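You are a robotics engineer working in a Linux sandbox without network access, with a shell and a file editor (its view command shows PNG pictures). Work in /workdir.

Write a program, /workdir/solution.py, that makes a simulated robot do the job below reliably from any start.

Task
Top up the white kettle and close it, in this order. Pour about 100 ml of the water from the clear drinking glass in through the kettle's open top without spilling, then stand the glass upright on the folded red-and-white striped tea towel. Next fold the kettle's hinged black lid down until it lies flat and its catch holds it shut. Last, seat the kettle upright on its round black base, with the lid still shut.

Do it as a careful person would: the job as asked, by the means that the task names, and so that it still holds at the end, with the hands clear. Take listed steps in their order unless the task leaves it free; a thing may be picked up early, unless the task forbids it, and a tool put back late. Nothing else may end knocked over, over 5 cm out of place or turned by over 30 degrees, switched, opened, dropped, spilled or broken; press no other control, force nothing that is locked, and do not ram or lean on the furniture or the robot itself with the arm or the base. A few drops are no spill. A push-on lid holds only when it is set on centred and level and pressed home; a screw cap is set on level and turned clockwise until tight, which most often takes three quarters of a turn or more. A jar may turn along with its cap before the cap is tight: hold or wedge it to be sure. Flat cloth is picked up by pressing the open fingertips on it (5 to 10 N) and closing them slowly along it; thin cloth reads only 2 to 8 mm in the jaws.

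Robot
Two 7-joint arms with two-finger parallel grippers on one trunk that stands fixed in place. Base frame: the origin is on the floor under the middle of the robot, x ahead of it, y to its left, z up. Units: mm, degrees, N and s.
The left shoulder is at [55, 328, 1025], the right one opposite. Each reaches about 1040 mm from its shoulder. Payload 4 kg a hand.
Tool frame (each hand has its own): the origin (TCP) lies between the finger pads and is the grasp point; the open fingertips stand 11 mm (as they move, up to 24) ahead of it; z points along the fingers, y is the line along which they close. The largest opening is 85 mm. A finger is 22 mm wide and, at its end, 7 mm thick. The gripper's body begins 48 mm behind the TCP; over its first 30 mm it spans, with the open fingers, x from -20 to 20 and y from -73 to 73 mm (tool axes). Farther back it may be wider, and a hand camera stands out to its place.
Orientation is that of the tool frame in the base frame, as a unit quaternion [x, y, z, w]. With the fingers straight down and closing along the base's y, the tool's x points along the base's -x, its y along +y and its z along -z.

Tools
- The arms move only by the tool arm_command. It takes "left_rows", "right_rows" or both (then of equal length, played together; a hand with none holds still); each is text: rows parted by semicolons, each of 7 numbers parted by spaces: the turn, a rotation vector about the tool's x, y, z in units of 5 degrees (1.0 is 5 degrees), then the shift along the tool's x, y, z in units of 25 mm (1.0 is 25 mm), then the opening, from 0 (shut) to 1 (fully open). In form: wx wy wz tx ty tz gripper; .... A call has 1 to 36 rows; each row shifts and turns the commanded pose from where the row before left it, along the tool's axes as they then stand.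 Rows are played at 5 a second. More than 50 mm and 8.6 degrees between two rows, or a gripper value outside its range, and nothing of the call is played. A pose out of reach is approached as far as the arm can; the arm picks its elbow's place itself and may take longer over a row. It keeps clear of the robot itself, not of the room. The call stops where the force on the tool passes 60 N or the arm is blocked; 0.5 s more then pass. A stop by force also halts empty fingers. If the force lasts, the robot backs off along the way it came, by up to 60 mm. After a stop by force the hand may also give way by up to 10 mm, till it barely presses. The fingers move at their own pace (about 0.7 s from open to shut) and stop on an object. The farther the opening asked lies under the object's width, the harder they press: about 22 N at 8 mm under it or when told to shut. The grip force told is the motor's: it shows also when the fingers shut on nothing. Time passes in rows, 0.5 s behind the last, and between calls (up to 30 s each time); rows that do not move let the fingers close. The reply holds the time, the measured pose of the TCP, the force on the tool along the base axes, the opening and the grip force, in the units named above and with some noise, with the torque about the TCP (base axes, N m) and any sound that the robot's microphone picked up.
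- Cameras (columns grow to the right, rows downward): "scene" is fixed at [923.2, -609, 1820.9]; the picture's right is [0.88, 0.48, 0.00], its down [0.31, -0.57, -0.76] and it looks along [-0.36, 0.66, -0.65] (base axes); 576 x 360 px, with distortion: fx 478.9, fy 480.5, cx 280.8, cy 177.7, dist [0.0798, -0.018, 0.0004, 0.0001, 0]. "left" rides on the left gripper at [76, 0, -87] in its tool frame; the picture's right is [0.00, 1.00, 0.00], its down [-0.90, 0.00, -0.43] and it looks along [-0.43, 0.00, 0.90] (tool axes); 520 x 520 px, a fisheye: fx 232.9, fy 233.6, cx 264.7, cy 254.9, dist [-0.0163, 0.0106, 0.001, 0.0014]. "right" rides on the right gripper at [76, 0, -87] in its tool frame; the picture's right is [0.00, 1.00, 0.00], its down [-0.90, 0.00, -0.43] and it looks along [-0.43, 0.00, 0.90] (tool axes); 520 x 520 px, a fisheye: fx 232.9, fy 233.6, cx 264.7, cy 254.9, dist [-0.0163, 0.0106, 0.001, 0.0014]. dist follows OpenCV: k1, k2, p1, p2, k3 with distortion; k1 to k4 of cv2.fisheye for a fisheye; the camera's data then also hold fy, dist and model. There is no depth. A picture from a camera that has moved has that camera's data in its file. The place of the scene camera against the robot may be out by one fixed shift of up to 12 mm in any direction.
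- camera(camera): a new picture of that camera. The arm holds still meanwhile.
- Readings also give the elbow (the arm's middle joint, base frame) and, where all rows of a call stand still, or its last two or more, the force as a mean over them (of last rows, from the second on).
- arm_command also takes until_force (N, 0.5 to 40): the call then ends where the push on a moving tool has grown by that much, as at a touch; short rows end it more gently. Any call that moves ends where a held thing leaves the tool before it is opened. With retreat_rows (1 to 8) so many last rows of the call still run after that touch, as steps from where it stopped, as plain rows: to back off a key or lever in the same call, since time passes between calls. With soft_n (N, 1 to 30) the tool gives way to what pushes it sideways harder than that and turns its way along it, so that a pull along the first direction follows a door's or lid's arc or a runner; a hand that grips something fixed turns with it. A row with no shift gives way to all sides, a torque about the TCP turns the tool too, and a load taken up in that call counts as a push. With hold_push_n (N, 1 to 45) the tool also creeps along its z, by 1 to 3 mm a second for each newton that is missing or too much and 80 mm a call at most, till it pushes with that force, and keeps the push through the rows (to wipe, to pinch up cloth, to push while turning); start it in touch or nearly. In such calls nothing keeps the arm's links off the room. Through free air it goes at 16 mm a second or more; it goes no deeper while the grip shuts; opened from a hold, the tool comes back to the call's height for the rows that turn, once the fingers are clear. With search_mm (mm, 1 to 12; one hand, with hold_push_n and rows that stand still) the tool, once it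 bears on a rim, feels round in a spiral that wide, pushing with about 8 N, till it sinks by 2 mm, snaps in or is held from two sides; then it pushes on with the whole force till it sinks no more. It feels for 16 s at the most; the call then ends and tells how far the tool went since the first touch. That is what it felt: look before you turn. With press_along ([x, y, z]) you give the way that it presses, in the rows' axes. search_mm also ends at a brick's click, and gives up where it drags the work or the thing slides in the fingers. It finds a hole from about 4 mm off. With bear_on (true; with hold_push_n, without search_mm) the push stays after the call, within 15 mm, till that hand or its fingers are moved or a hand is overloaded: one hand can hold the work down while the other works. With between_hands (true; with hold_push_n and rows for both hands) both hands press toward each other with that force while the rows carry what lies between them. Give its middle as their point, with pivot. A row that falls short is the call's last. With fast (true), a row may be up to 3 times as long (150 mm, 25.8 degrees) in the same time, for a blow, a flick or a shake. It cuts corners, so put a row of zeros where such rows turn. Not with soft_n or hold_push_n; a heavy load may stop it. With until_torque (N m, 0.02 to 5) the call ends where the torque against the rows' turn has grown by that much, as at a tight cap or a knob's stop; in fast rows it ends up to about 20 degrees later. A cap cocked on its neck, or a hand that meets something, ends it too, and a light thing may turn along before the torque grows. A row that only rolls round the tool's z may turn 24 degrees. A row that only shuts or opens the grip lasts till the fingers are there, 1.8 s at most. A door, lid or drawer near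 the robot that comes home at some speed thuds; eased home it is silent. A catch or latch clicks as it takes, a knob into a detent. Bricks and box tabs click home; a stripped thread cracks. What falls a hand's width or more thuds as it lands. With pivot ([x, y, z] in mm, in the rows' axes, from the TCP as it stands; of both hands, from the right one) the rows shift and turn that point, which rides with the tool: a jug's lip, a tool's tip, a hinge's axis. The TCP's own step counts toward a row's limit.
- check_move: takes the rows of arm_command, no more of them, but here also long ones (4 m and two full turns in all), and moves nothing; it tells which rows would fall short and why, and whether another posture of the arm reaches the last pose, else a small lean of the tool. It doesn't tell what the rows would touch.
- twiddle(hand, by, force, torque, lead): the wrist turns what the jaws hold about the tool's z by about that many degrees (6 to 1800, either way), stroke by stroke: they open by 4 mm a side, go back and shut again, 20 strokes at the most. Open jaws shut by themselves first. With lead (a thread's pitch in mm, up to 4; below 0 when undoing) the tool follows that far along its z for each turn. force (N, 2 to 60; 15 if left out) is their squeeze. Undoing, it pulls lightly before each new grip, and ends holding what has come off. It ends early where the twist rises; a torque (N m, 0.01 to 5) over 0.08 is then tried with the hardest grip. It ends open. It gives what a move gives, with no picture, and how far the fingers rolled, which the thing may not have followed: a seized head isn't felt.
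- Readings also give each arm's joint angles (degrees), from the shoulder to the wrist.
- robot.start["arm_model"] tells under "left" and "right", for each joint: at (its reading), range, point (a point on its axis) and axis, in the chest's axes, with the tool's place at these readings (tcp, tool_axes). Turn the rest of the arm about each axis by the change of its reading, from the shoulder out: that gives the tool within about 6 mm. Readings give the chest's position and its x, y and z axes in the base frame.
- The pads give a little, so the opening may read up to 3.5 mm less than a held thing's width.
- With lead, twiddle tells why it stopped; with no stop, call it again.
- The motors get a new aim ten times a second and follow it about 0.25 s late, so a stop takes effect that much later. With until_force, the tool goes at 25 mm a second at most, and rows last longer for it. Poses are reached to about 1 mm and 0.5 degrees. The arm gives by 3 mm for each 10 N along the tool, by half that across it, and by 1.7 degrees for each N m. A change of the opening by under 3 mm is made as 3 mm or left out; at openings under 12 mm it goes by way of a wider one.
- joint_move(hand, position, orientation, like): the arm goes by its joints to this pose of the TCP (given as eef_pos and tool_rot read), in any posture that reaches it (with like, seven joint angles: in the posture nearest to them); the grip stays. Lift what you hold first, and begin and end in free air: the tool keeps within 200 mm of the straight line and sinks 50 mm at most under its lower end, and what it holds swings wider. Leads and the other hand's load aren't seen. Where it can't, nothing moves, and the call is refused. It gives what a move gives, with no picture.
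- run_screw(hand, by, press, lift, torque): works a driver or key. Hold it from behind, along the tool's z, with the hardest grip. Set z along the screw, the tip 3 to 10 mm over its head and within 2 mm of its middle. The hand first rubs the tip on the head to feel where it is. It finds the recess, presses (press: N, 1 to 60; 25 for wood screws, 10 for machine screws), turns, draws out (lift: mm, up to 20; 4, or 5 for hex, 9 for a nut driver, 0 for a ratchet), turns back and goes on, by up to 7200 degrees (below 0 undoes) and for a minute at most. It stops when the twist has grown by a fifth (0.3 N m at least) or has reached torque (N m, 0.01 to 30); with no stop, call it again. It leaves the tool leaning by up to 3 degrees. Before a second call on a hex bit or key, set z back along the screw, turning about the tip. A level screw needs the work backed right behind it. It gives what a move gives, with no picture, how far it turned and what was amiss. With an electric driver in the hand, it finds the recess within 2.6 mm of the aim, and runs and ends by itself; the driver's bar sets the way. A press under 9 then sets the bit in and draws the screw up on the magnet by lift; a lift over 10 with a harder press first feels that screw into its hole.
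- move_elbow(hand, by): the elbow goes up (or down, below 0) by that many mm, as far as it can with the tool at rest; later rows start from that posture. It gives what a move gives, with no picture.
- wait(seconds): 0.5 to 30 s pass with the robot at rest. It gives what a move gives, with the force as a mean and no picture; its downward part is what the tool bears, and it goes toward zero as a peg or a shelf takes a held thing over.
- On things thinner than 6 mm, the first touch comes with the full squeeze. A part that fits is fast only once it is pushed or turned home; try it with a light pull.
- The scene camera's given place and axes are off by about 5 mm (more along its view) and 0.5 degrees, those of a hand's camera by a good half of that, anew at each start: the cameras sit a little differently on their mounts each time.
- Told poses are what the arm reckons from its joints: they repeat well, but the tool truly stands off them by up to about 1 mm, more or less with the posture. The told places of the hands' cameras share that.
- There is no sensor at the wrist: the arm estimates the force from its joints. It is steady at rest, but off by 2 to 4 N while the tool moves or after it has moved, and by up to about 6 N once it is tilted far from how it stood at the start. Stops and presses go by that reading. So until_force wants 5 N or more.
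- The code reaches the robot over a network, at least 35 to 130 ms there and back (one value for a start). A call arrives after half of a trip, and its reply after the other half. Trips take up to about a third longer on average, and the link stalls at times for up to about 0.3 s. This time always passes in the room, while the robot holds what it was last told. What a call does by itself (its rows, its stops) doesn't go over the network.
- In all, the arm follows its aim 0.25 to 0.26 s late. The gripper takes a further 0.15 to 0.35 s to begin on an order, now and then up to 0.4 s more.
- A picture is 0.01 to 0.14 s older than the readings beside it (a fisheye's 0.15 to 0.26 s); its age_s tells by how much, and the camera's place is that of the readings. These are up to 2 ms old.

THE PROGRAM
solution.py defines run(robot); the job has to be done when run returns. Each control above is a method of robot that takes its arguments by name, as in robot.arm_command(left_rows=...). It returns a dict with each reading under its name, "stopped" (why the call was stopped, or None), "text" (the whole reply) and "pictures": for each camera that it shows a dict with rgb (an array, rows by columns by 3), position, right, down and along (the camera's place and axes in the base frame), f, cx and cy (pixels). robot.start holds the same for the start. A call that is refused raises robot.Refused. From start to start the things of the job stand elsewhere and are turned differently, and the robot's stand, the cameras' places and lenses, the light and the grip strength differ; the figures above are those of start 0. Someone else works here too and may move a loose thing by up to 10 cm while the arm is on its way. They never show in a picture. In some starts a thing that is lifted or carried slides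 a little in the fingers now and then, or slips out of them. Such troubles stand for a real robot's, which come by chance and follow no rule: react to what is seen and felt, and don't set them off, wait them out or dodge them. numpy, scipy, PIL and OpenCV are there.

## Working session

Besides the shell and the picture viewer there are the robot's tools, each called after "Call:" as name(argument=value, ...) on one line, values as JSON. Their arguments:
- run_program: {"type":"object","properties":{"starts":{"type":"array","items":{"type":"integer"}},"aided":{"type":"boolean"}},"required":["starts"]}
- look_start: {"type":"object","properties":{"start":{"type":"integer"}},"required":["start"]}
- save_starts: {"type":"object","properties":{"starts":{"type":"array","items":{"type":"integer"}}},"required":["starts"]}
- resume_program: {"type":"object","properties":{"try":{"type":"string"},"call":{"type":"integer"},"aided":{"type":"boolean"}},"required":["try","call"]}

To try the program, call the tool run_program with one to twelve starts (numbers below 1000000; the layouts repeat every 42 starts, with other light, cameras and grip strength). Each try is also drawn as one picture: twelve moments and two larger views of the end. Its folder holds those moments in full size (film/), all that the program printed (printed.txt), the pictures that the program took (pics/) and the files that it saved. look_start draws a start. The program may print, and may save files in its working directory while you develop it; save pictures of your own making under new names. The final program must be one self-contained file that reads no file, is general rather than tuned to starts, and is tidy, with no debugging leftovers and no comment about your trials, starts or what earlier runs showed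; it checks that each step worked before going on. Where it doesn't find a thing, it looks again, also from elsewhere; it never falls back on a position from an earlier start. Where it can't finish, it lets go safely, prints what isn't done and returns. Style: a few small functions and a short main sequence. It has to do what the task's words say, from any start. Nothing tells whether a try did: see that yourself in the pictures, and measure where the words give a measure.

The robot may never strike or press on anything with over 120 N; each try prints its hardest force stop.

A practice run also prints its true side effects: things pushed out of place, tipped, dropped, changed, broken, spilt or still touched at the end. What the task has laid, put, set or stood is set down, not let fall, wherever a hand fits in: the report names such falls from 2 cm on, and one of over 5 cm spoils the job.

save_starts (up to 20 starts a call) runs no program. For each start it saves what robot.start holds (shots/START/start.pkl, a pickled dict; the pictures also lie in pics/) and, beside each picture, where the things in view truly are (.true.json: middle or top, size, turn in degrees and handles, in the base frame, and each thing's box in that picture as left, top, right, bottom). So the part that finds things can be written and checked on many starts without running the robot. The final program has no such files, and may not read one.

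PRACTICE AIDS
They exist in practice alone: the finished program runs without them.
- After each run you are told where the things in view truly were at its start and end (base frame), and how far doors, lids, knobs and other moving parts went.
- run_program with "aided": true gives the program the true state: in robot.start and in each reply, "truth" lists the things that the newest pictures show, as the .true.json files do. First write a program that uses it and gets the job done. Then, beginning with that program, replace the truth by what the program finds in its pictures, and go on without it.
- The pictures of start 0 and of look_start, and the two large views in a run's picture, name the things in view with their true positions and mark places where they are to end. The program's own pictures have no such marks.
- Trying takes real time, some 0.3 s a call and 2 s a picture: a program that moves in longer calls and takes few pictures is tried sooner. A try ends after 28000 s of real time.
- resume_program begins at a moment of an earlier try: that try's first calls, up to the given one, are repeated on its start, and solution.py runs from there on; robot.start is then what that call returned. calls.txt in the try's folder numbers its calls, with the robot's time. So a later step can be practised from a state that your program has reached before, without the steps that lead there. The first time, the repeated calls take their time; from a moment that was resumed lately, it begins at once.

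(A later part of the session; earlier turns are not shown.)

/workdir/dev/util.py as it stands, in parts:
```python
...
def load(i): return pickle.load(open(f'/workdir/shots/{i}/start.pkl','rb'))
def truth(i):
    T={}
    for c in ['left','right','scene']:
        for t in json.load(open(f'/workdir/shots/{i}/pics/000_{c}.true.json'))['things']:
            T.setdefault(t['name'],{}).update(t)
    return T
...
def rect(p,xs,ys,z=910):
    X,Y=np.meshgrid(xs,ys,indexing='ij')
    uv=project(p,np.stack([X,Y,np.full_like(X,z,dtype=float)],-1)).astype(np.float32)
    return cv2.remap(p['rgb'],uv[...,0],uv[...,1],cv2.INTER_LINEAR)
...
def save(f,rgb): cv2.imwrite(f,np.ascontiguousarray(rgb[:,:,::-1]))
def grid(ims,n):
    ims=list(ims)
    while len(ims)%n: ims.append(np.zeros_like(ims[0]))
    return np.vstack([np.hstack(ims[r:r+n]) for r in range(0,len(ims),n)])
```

View /workdir/dev/v.png

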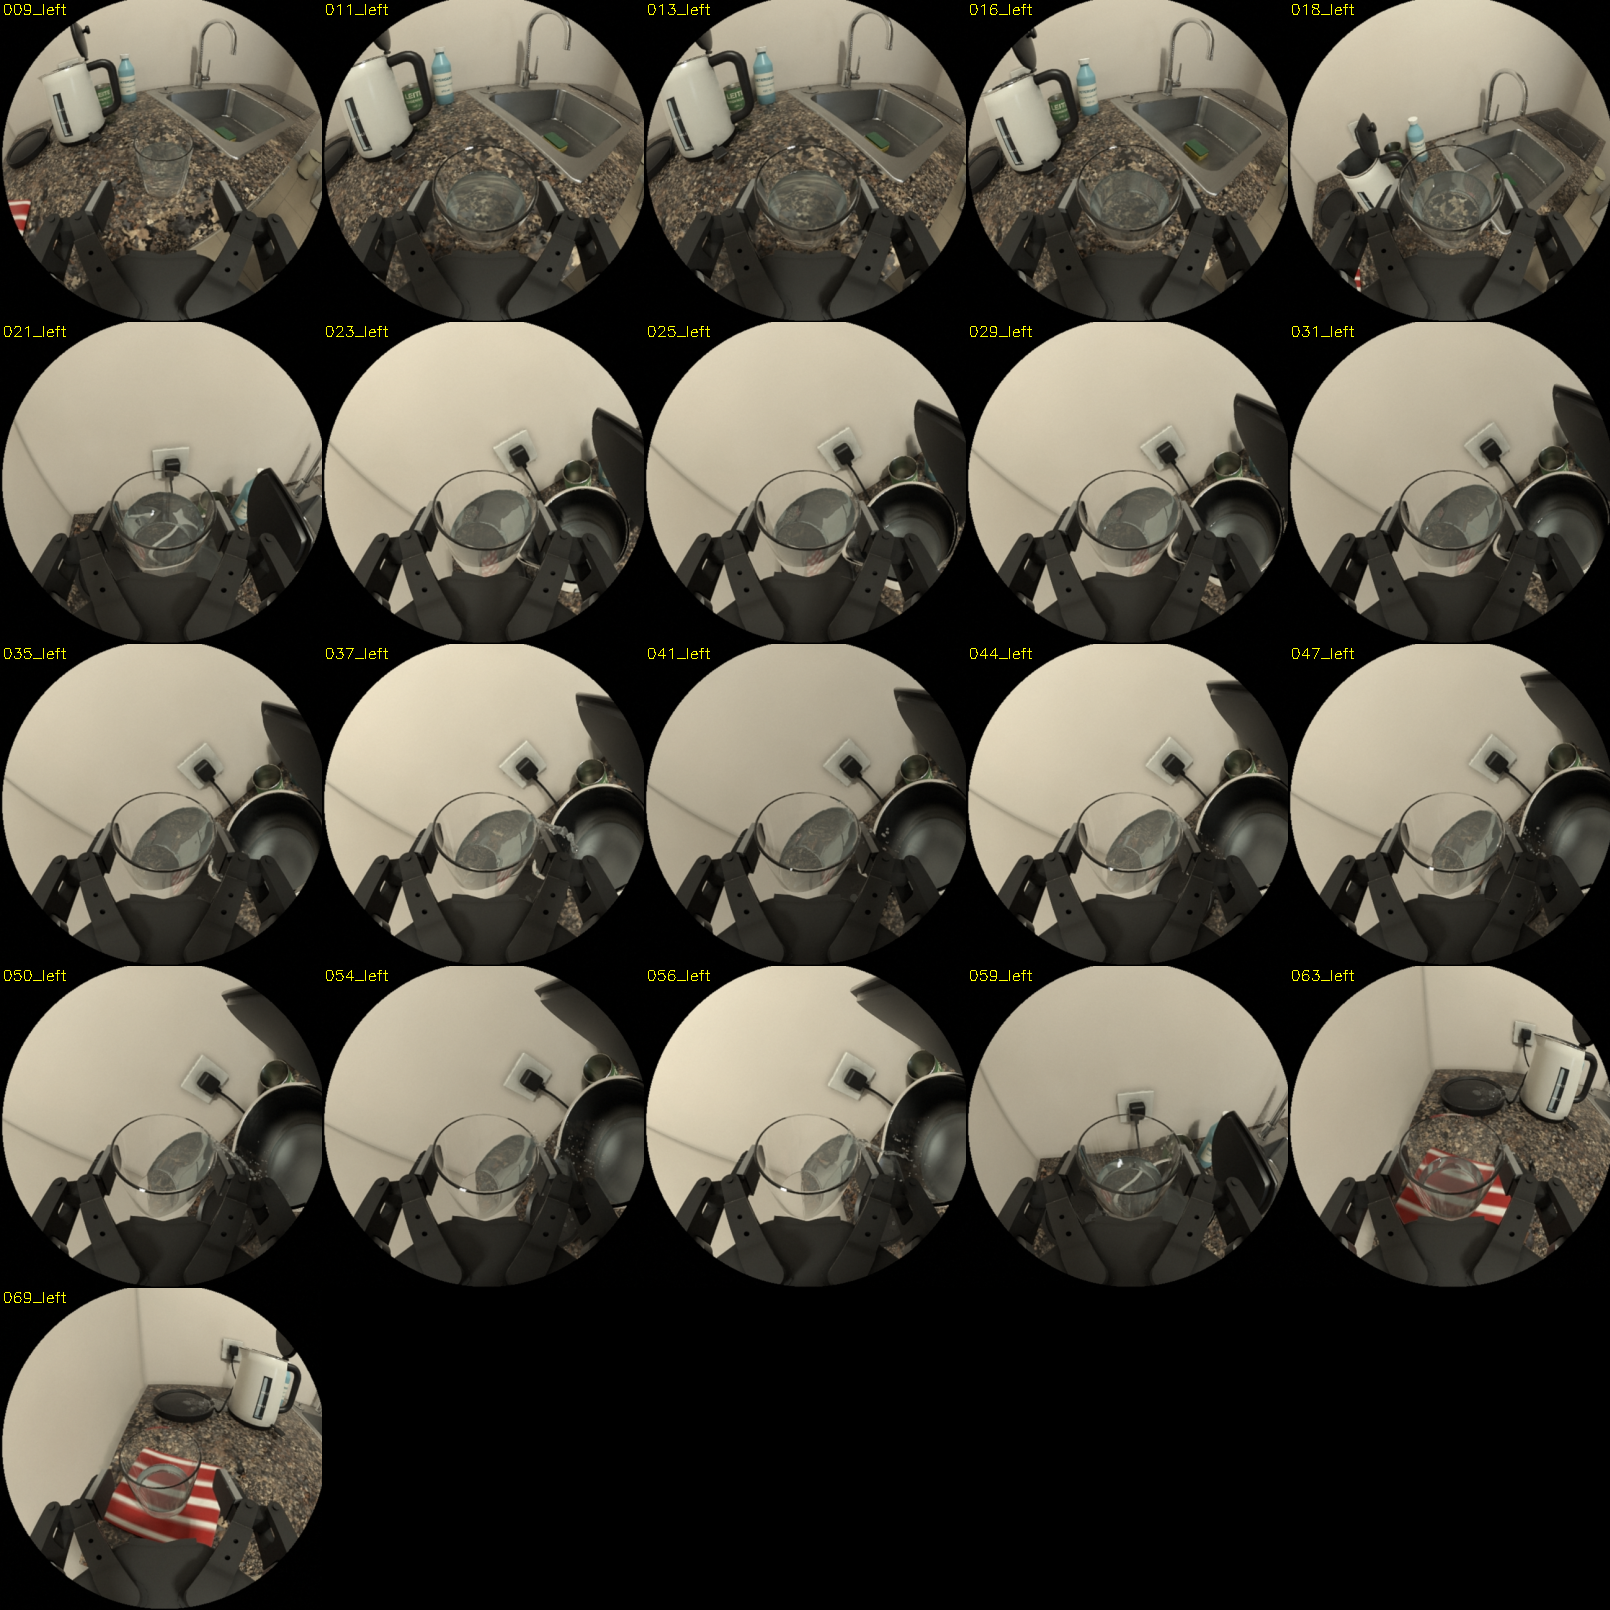

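```bash
cd /workdir; ls; ls dev runs; cat dev/base.py; cat dev/util.py; cat dev/kin.py; cat dev/show.py
```

```text
dev
pics
runs
shots
solution.py
start0
dev:
base.py
e1.py
e2.py
e3.py
e4.py
e5.py
e6.py
kin.py
m0.png
m1.png
m2.png
m3.png
m4.png
mont.py
r1.png
r1.py
show.py
t1.py
tab.py
util.py
v.png
v2.png
z1.py
z2.py
z3.py

runs:
004_start0
005_start3
006_start30
007_start33
008_start33
009_start33
010_start16
import numpy as np, cv2, time, sys, os
from scipy.spatial.transform import Rotation as Rot
np.set_printoptions(precision=1,suppress=True,linewidth=150)
def orient(yaw,pitch,roll=0):
    y,p=np.radians([yaw,pitch])
    z=np.array([np.cos(y)*np.cos(p),np.sin(y)*np.cos(p),-np.sin(p)])
    x=np.array([np.cos(y)*np.sin(p),np.sin(y)*np.sin(p),np.cos(p)])
    return np.column_stack([x,np.cross(z,x),z])@Rot.from_rotvec([0,0,np.radians(roll)]).as_matrix()
class Arm:
    def __init__(s,robot,hand):
        s.r=robot;s.h=hand;s.last=robot.start;s.grip=1.0;s.cp,s.cR=s.p,s.R
    @property
    def p(s): return np.array(s.last[s.h+'_eef_pos'])
    @property
    def R(s): return Rot.from_quat(s.last[s.h+'_tool_rot']).as_matrix()
    @property
    def q(s): return np.array(s.last[s.h+'_joint angles'])
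    def rows(s,poses,mm=40,deg=7):
        p,R=s.cp,s.cR;out=[]
        for P,Q in poses:
            P=np.array(P,float)
            w=Rot.from_matrix(R.T@Q).as_rotvec()
            n=max(1,int(np.ceil(max(np.linalg.norm(P-p)/mm,np.degrees(np.linalg.norm(w))/deg))))
            d=(P-p)/n
            for i in range(n):
                out.append(list(np.degrees(w)/n/5)+list(R.T@d/25)+[s.grip])
                R=R@Rot.from_rotvec(w/n).as_matrix()
            p=P
        s.cp,s.cR=p,R
        return out
    def play(s,rows,**k):
        for i in range(0,len(rows),36):
            t=';'.join(' '.join(f'{v:.4f}' for v in r) for r in rows[i:i+36])
            s.last=s.r.arm_command(**{s.h+'_rows':t},**k)
            if s.last['stopped']: print('STOP',s.last['stopped']);s.cp,s.cR=s.p,s.R;break
        return s.last
    def go(s,P,Q=None,mm=40,deg=7,tag='',**k):
        Q=s.cR if Q is None else Q
        s.play(s.rows([(P,Q)],mm,deg),**k)
        s.say(tag,np.array(P)-s.p,np.degrees(Rot.from_matrix(s.R.T@Q).magnitude()))
    def say(s,tag='',*a):
        L=s.last;h=s.h
        print(tag,'t',L['time'],'p',s.p,'q',s.q,'F',L[h+'_ft_force'],'M',L[h+'_moment'],'w',L[h+'_gripper_width'],L[h+'_grasp_force'],*[np.round(x,1) for x in a],[l for l in L['text'].split('\n') if 'sound' in l.lower() or 'hear' in l.lower()])
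    def setgrip(s,g,n=1):
        s.grip=g; s.play([[0]*6+[g]]*n); s.say('grip')
    def cam(s,c=None):
        return s.r.camera(camera=c or s.h)

Z=np.array([0,0,1.])
def unit(a): return np.array([np.cos(np.radians(a)),np.sin(np.radians(a)),0])
def tr(r,name='kettle'):
    for t in r['truth']:
        if t['name']==name: return t
def kt(A,c='scene'):
    t=tr(A.cam(c)); print('   K',t['centre'],t['yaw'],t['tilt'],t['foot_top_z'],t['handles'])
def flip(A):
    R=A.R
    for k in (90,180): A.play(A.rows([([450,250,1250],R@Rot.from_rotvec([0,0,np.radians(k)]).as_matrix())],deg=8))
import pickle,json,numpy as np,cv2
def load(i): return pickle.load(open(f'/workdir/shots/{i}/start.pkl','rb'))
def truth(i):
    T={}
    for c in ['left','right','scene']:
        for t in json.load(open(f'/workdir/shots/{i}/pics/000_{c}.true.json'))['things']:
            T.setdefault(t['name'],{}).update(t)
    return T
def project(p,P):
    P=np.asarray(P,float)-p['position']
    x,y,z=P@np.array(p['right']),P@np.array(p['down']),P@np.array(p['along'])
    k=p['dist']
    if p['model']=='fisheye':
        r=np.hypot(x,y)+1e-9; t=np.arctan2(r,z); t2=t*t
        s=t*(1+t2*(k[0]+t2*(k[1]+t2*(k[2]+t2*k[3]))))/r
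        u,v=x*s,y*s
    else:
        x,y=x/z,y/z; r2=x*x+y*y; s=1+r2*(k[0]+r2*(k[1]+r2*k[4]))
        u=x*s+2*k[2]*x*y+k[3]*(r2+2*x*x); v=y*s+k[2]*(r2+2*y*y)+2*k[3]*x*y
    return np.stack([p['cx']+p['f']*u,p['cy']+p['fy']*v],-1)
def rect(p,xs,ys,z=910):
    X,Y=np.meshgrid(xs,ys,indexing='ij')
    uv=project(p,np.stack([X,Y,np.full_like(X,z,dtype=float)],-1)).astype(np.float32)
    return cv2.remap(p['rgb'],uv[...,0],uv[...,1],cv2.INTER_LINEAR)
def loadpic(f):
    f=f.replace('.png','').replace('.json','')
    p=json.load(open(f+'.json')); p['rgb']=cv2.imread(f+'.png')[:,:,::-1].copy()
    for k in('position','right','down','along','dist'): p[k]=np.array(p[k],float)
    return p
def save(f,rgb): cv2.imwrite(f,np.ascontiguousarray(rgb[:,:,::-1]))
def grid(ims,n):
    ims=list(ims)
    while len(ims)%n: ims.append(np.zeros_like(ims[0]))
    return np.vstack([np.hstack(ims[r:r+n]) for r in range(0,len(ims),n)])
import numpy as np
from scipy.spatial.transform import Rotation as Rot
from util import load
S=load(0); M=S['arm_model']; CH=np.array(S['chest position'])
def rot(a,t):
    K=np.array([[0,-a[2],a[1]],[a[2],0,-a[0]],[-a[1],a[0],0]]); return np.eye(3)+np.sin(t)*K+(1-np.cos(t))*K@K
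def fk(hand,q):
    m=M[hand]; R=np.eye(3); t=CH.copy(); P=[];Ax=[]
    for i in range(7):
        p=np.array(m['point'][i]); a=np.array(m['axis'][i]);a=a/np.linalg.norm(a)
        P.append(R@p+t); Ax.append(R@a)
        r=rot(a,np.radians(q[i]-m['at'][i])); t=t+R@(p-r@p); R=R@r
    return np.array(P),np.array(Ax),R@np.array(m['tcp'])+t,R@np.array(m['tool_axes']).T
def tau(hand,q,W=0,c=None):
    P,A,p,R=fk(hand,q)
    l=lambda a,b,f:a+(b-a)*f
    ms=[(1.164,l(P[1],P[3],100/420),1),(1.164,l(P[1],P[3],328/420),2),(0.93,l(P[3],P[5],75/314),3),(0.678,l(P[3],P[5],272/314),4),(0.678,l(P[5],p,45/310),5),(0.5,l(P[5],p,136/310),6),(1.05,l(P[5],p,220/310),6)]
    ms=[(9.81*a,b,k) for a,b,k in ms]+[(W,p if c is None else c,6)]
    return np.array([sum(A[j]@np.cross(x-P[j],[0,0,-w]) for w,x,k in ms if k>=j) for j in range(7)])/1000
if __name__=='__main__':
    np.set_printoptions(precision=1,suppress=True)
    for q,W,c in (([-154,-53,-140.8,84.6,16.9,-45.3,4.5],14,[928,305,0]),([-153.8,-49.4,-143,90,16.2,-47,8.6],14,[903,305,0]),([-122.1,-80.8,-99.9,70.7,1.4,-23.6,-29.2],7,[905,100,0]),([-138.5,-61.8,-151.8,71.5,-24,-34.4,42.2],7,[905,100,0])):
        print(fk('left',q)[2],tau('left',q),tau('left',q,W,np.array(c,float)))
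import sys,glob,cv2,numpy as np
from util import grid
d=sys.argv[1]; pat=sys.argv[2]; n=int(sys.argv[3]) if len(sys.argv)>3 else 3; sc=float(sys.argv[4]) if len(sys.argv)>4 else 1
fs=sorted(glob.glob(f'/workdir/runs/{d}*/pics/{pat}.png'))
if len(sys.argv)>5: fs=eval('fs['+sys.argv[5]+']')
ims=[]
for f in fs:
    im=cv2.resize(cv2.imread(f),None,fx=sc,fy=sc,interpolation=cv2.INTER_CUBIC if sc>1 else cv2.INTER_AREA); cv2.putText(im,f.split('/')[-1][:-4],(2,14),0,0.5,(0,255,255),1); ims.append(im)
cv2.imwrite('/workdir/dev/v.png',grid(ims,n))
```

```bash
cd /workdir; cat dev/e4.py; cat dev/e6.py; cat dev/e3.py; cat shots/0/pics/*scene.true.json | head -80
```

```text
def run(robot):
    A=Arm(robot,'left')
    T={t['name']:t for t in robot.start['truth']}
    yaw=T['kettle']['yaw']; h=unit(yaw)
    c=np.array(T['kettle']['centre'][:2]+[910.])-33*h
    flip(A)
    gam=50;g=np.radians(gam); w=(24.5+22*np.sin(g))/np.cos(g)
    z=unit(yaw+90); x=h*np.sin(g)+Z*np.cos(g); Q=np.column_stack([x,np.cross(z,x),z])
    tcp=c+125.5*h+128*Z+5*z
    A.go(tcp-90*z+100*Z,Q)
    A.go(tcp-50*z-14*Z,Q)
    A.go(tcp-50*z+16*Z,Q,mm=3,tag='free')
    A.go(tcp-50*z-14*Z,Q)
    A.go(tcp-14*Z,Q,mm=10)
    A.setgrip(w/85)
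    A.go(tcp+30*Z,Q,mm=5,tag='lift'); kt(A)
    A.go(tcp-14*Z,Q,mm=5,tag='down'); kt(A)
    A.last=robot.move_elbow(hand='left',by=250); A.say('elbow',A.last['left_elbow']); print(A.last['stopped'])
    A.go(tcp+30*Z,Q,mm=5,tag='lift'); kt(A)
    A.last=robot.wait(seconds=2);A.say('w')
    A.go(A.cp+[0,100,0],mm=10); kt(A)
    A.go(A.cp+[-100,0,0],mm=20); kt(A)
    A.go(A.cp+[0,0,30],mm=20); kt(A);A.cam()
def run(robot):
    A=Arm(robot,'left')
    T={t['name']:t for t in robot.start['truth']}
    yaw=T['kettle']['yaw']; h=unit(yaw)
    c=np.array(T['kettle']['centre'][:2]+[910.])-33*h
    g=np.array(T['drinking glass']['centre'][:2]+[910.])
    flip(A)
    print(robot.check_move(left_rows='0 0 0 0 0 1 1;0 0 0 0 0 20 1;0 -9 0 0 0 0 1'))
    phi=-28; Q=orient(phi,15); z=Q[:,2]
    tcp=g+55*Z-2*z
    A.go(tcp-120*z+120*Z,orient(phi,30)); A.cam()
    A.go(tcp-90*z,Q); A.cam()
    A.go(tcp,Q,mm=15); A.cam()
    A.setgrip(0); A.cam()
    inh=Q.T@(g+92*Z-tcp)
    A.go(tcp+40*Z,mm=8); A.cam()
    A.go(tcp+250*Z,mm=20); A.cam()
    phi=yaw+90; d=h; Q0=orient(phi,15)
    def pose(th):
        Rt=Rot.from_rotvec(np.cross(Z,d)*np.radians(th)).as_matrix()
        lip=c-20*d+(196+np.interp(th,[0,35,60],[110,75,50]))*Z
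        top=lip-Rt@d*39
        return top-Rt@Q0@inh,Rt@Q0
    A.go(*pose(0),mm=20); A.cam()
    A.play(A.rows([pose(t) for t in range(3,31,3)])); A.cam()
    for th in range(33,64,3):
        A.play(A.rows([pose(th)],deg=1.5)); A.last=robot.wait(seconds=1) if th%2==0 else A.last; A.say(str(th)); A.cam()
        if th in (48,57): A.cam('scene')
    A.play(A.rows([pose(t) for t in range(60,-1,-4)])); A.say('back'); r=A.cam(); print(tr(r,'drinking glass'))
    w=np.array(T['folded tea towel']['centre'][:2]+[927.])
    Q=orient(5,15)
    A.go(w+300*Z-Q@inh,Q,mm=20); A.go(w+112*Z-Q@inh,Q,mm=20); A.cam()
    A.go(w+80*Z-Q@inh,Q,mm=3,until_force=6); A.last=robot.wait(seconds=1); A.say('set')
    A.setgrip(1); A.go(A.cp-90*Q[:,2],mm=15); r=A.cam(); print(tr(r,'drinking glass'))
def run(robot):
    A=Arm(robot,'left')
    T={t['name']:t for t in robot.start['truth']}
    yaw=T['kettle']['yaw']; h=np.array([np.cos(np.radians(yaw)),np.sin(np.radians(yaw)),0]); Z=np.array([0,0,1.])
    c=np.array(T['kettle']['centre'][:2]+[910.])-33*h
    R=A.R
    A.grip=0
    A.go([450,250,1250],R@Rot.from_rotvec([0,0,np.radians(90)]).as_matrix(),deg=8)
    A.go([450,250,1250],R@Rot.from_rotvec([0,0,np.radians(180)]).as_matrix(),deg=8)
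    hinge=c+63*h+199*Z
    Q=orient(yaw+180,50)
    def tip(a,r=92,off=8):
        a=np.radians(a); u=-h*np.cos(a)+Z*np.sin(a); n=h*np.sin(a)+Z*np.cos(a)
        return hinge+r*u+off*n-24*Q[:,2]
    A.go(tip(82,95,50),Q); A.cam()
    for a in (82,60,40,20,10):
        A.go(tip(a,95),Q,mm=10,tag=str(a))
    A.cam('scene')
    A.go(tip(-10,95),Q,mm=3,until_force=25,tag='press'); print(A.last['text'])
    A.go(A.p+60*Z); A.cam(); A.cam('scene')
    A.grip=0.7
    Q=orient(yaw+180,10)
    g=c+126*h+125*Z
    A.go(g-90*Q[:,2]+130*Z,Q)
    A.go(g-70*Q[:,2],Q); A.cam()
    A.go(g,Q)
    A.setgrip(0)
    A.last=robot.wait(seconds=1);A.say('w')
    for i in range(4):
        A.go(g+10*(i+1)*Z,Q,mm=5,tag='lift')
    A.last=robot.wait(seconds=2);A.say('w')
    A.cam(); r=A.cam('scene'); print([t for t in r['truth'] if t['name']=='kettle'])
{"time_s": 0.0, "things": [{"name": "drinking glass", "centre": [615.0, -91.0, 956.0], "size": [79.0, 79.0, 92.0], "yaw": 109.0, "tilt": 0, "foot_top_z": [910.0, 1002.0], "box": [255, 267, 293, 322]}, {"name": "kettle", "centre": [823.0, 133.0, 1008.0], "size": [219.0, 156.0, 196.0], "yaw": -12.0, "tilt": 0, "foot_top_z": [910.0, 1106.0], "handles": [[914.0, 114.0, 1023.0]], "box": [354, 187, 458, 294]}, {"name": "folded tea towel", "centre": [562.0, 224.0, 918.0], "size": [158.0, 164.0, 17.0], "yaw": 54.0, "tilt": 0, "foot_top_z": [909.0, 927.0], "box": [277, 183, 355, 239]}, {"name": "kettle lid", "centre": [844.0, 129.0, 1166.0], "handles": [[865.0, 124.0, 1186.0]], "moves": "turns", "axis": [0.2, 0.98, 0.0], "pivot": [852.0, 127.0, 1109.0], "now": 81.8, "shut_open": [0.0, 82.0], "box": [414, 167, 446, 224]}, {"name": "kettle base", "top": [959.0, 317.0, 927.0], "size": [20.0, 20.0], "yaw": -64.0}]}
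```

View /workdir/start0/pics/000_scene.png

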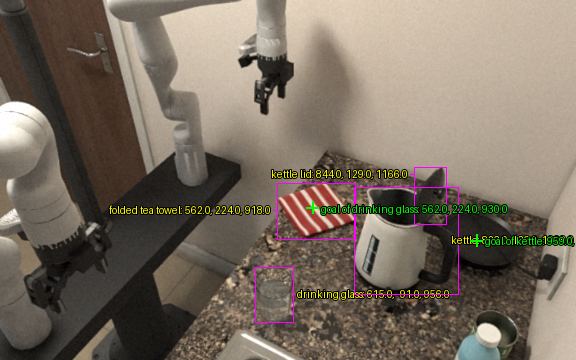

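```bash
cd /workdir; ls runs/004_start0/pics runs/005_start3/pics; cd dev; python show.py 004 '*' 3 0.9; python -c "
from util import *
S=load(0)
print(S['arm_model']['left']); print(S.keys())
"
```

```text
runs/004_start0/pics:
000_left.json
000_left.png
000_right.json
000_right.png
000_scene.json
000_scene.png
007_left.json
007_left.png
010_left.json
010_left.png
012_left.json
012_left.png
013_scene.json
013_scene.png
015_left.json
015_left.png
018_left.json
018_left.png
020_left.json
020_left.png
021_scene.json
021_scene.png

runs/005_start3/pics:
000_left.json
000_left.png
000_right.json
000_right.png
000_scene.json
000_scene.png
006_left.json
006_left.png
008_left.json
008_left.png
011_left.json
011_left.png
013_left.json
013_left.png
015_left.json
015_left.png
018_left.json
018_left.png
020_left.json
020_left.png
023_left.json
023_left.png
031_right.json
031_right.png
033_right.json
033_right.png
035_right.json
035_right.png
038_scene.json
038_scene.png
{'at': [-109.33, -21.36, -76.9, 89.87, -20.85, 94.75, -148.44], 'range': [[-175.0, 175.0], [-126.0, 126.0], [-175.0, 175.0], [2.0, 145.0], [-175.0, 175.0], [-117.0, 117.0], [-175.0, 175.0]], 'point': [[60.0, 330.0, -128.4], [54.9, 328.2, 0.0], [74.3, 253.8, 195.9], [102.9, 176.5, 389.6], [283.2, 280.1, 405.0], [373.3, 335.1, 413.9], [373.7, 335.1, 246.5]], 'axis': [[0.0, 0.0, -1.0], [-0.9436, -0.331, 0.0], [0.1205, -0.3436, 0.9313], [-0.514, 0.781, 0.3547], [0.8495, 0.5207, 0.0846], [-0.5226, 0.8526, 0.0], [0.0016, 0.0009, -1.0]], 'slides': [False, False, False, False, False, False, False], 'tcp': [373.9, 335.2, 104.4], 'tool_axes': [[-1.0, 0.001, -0.0016], [0.001, 1.0, 0.0009], [0.0016, 0.0009, -1.0]]}
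dict_keys(['stopped', 'text', 'time', 'left_eef_pos', 'left_tool_rot', 'left_ft_force', 'left_moment', 'left_gripper_width', 'left_grasp_force', 'left_joint angles', 'left_elbow', 'right_eef_pos', 'right_tool_rot', 'right_ft_force', 'right_moment', 'right_gripper_width', 'right_grasp_force', 'right_joint angles', 'right_elbow', 'chest position', 'chest axes', 'pictures', 'arm_model'])Traceback (most recent call last):
  File "/workdir/dev/show.py", line 9, in <module>
    cv2.imwrite('/workdir/dev/v.png',grid(ims,n))
                                     ~~~~^^^^^^^
  File "/workdir/dev/util.py", line 34, in grid
    return np.vstack([np.hstack(ims[r:r+n]) for r in range(0,len(ims),n)])
                      ~~~~~~~~~^^^^^^^^^^^^
    return _nx.concatenate(arrs, 1, dtype=dtype, casting=casting)
           ~~~~~~~~~~~~~~~^^^^^^^^^^^^^^^^^^^^^^^^^^^^^^^^^^^^^^^
ValueError: all the input array dimensions except for the concatenation axis must match exactly, but along dimension 0, the array at index 0 has size 468 and the array at index 2 has size 324
```

```bash
cd /workdir/dev; python show.py 004 '*_left' 3 1.0 1:7
```

```text
(no output)
```

View /workdir/dev/v.png

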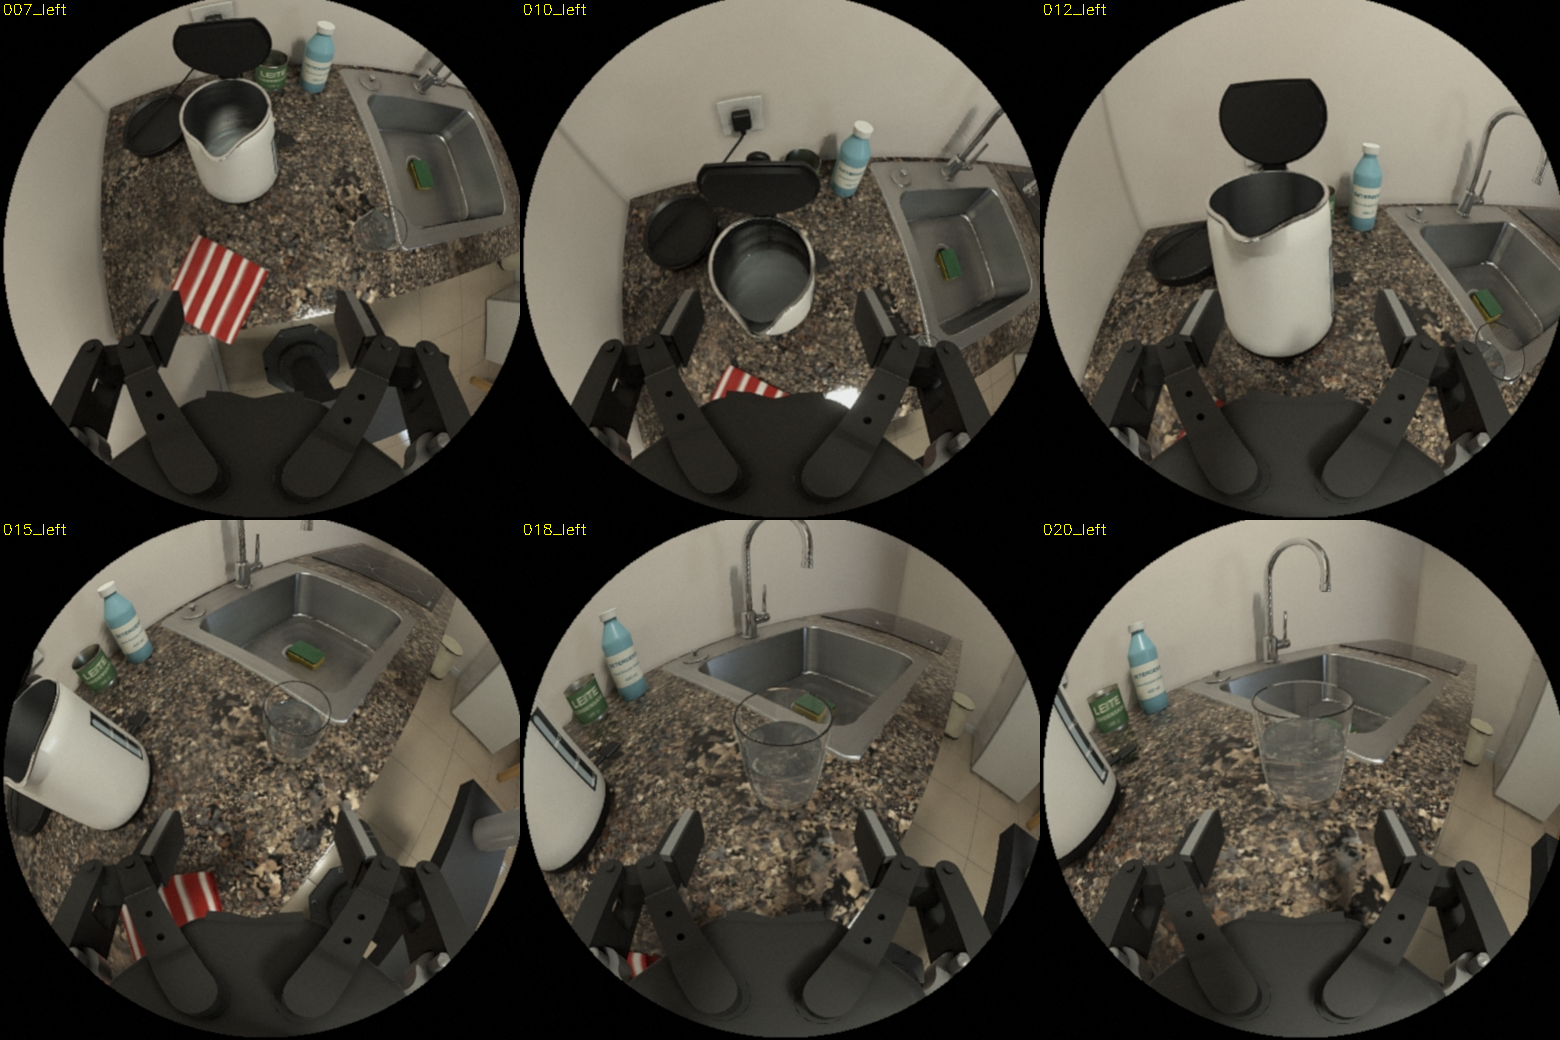

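```bash
cd /workdir/dev
cat > r2.py <<'E'
from util import *
import sys
ims=[]
for i in map(int,sys.argv[1:]):
    S=load(i); T=truth(i); p=S['pictures']['scene']
    xs=np.arange(1300,200,-3.); ys=np.arange(750,-650,-3.)
    im=np.ascontiguousarray(rect(p,xs,ys))
    px=lambda P:(int((750-P[1])/3),int((1300-P[0])/3))
    k=T['kettle']; h=np.array([np.cos(np.radians(k['yaw'])),np.sin(np.radians(k['yaw']))]); c=np.array(k['centre'][:2])-33*h
    cv2.circle(im,px(c),26,(0,255,0),1); cv2.line(im,px(c),px(c+137*h),(0,255,0),2)
    cv2.circle(im,px(T['drinking glass']['centre']),13,(0,255,255),1)
    cv2.circle(im,px(T['kettle base']['top']),30,(255,255,0),1)
    cv2.circle(im,px(T['folded tea towel']['centre']),13,(0,0,255),1)
    cv2.putText(im,str(i),(5,20),0,0.7,(0,255,255),2)
    ims.append(im)
save('v.png',grid(ims,4))
E
python r2.py 0 8 38 39 6 21 35 41 2 15 10 17
```

```text
(no output)
```

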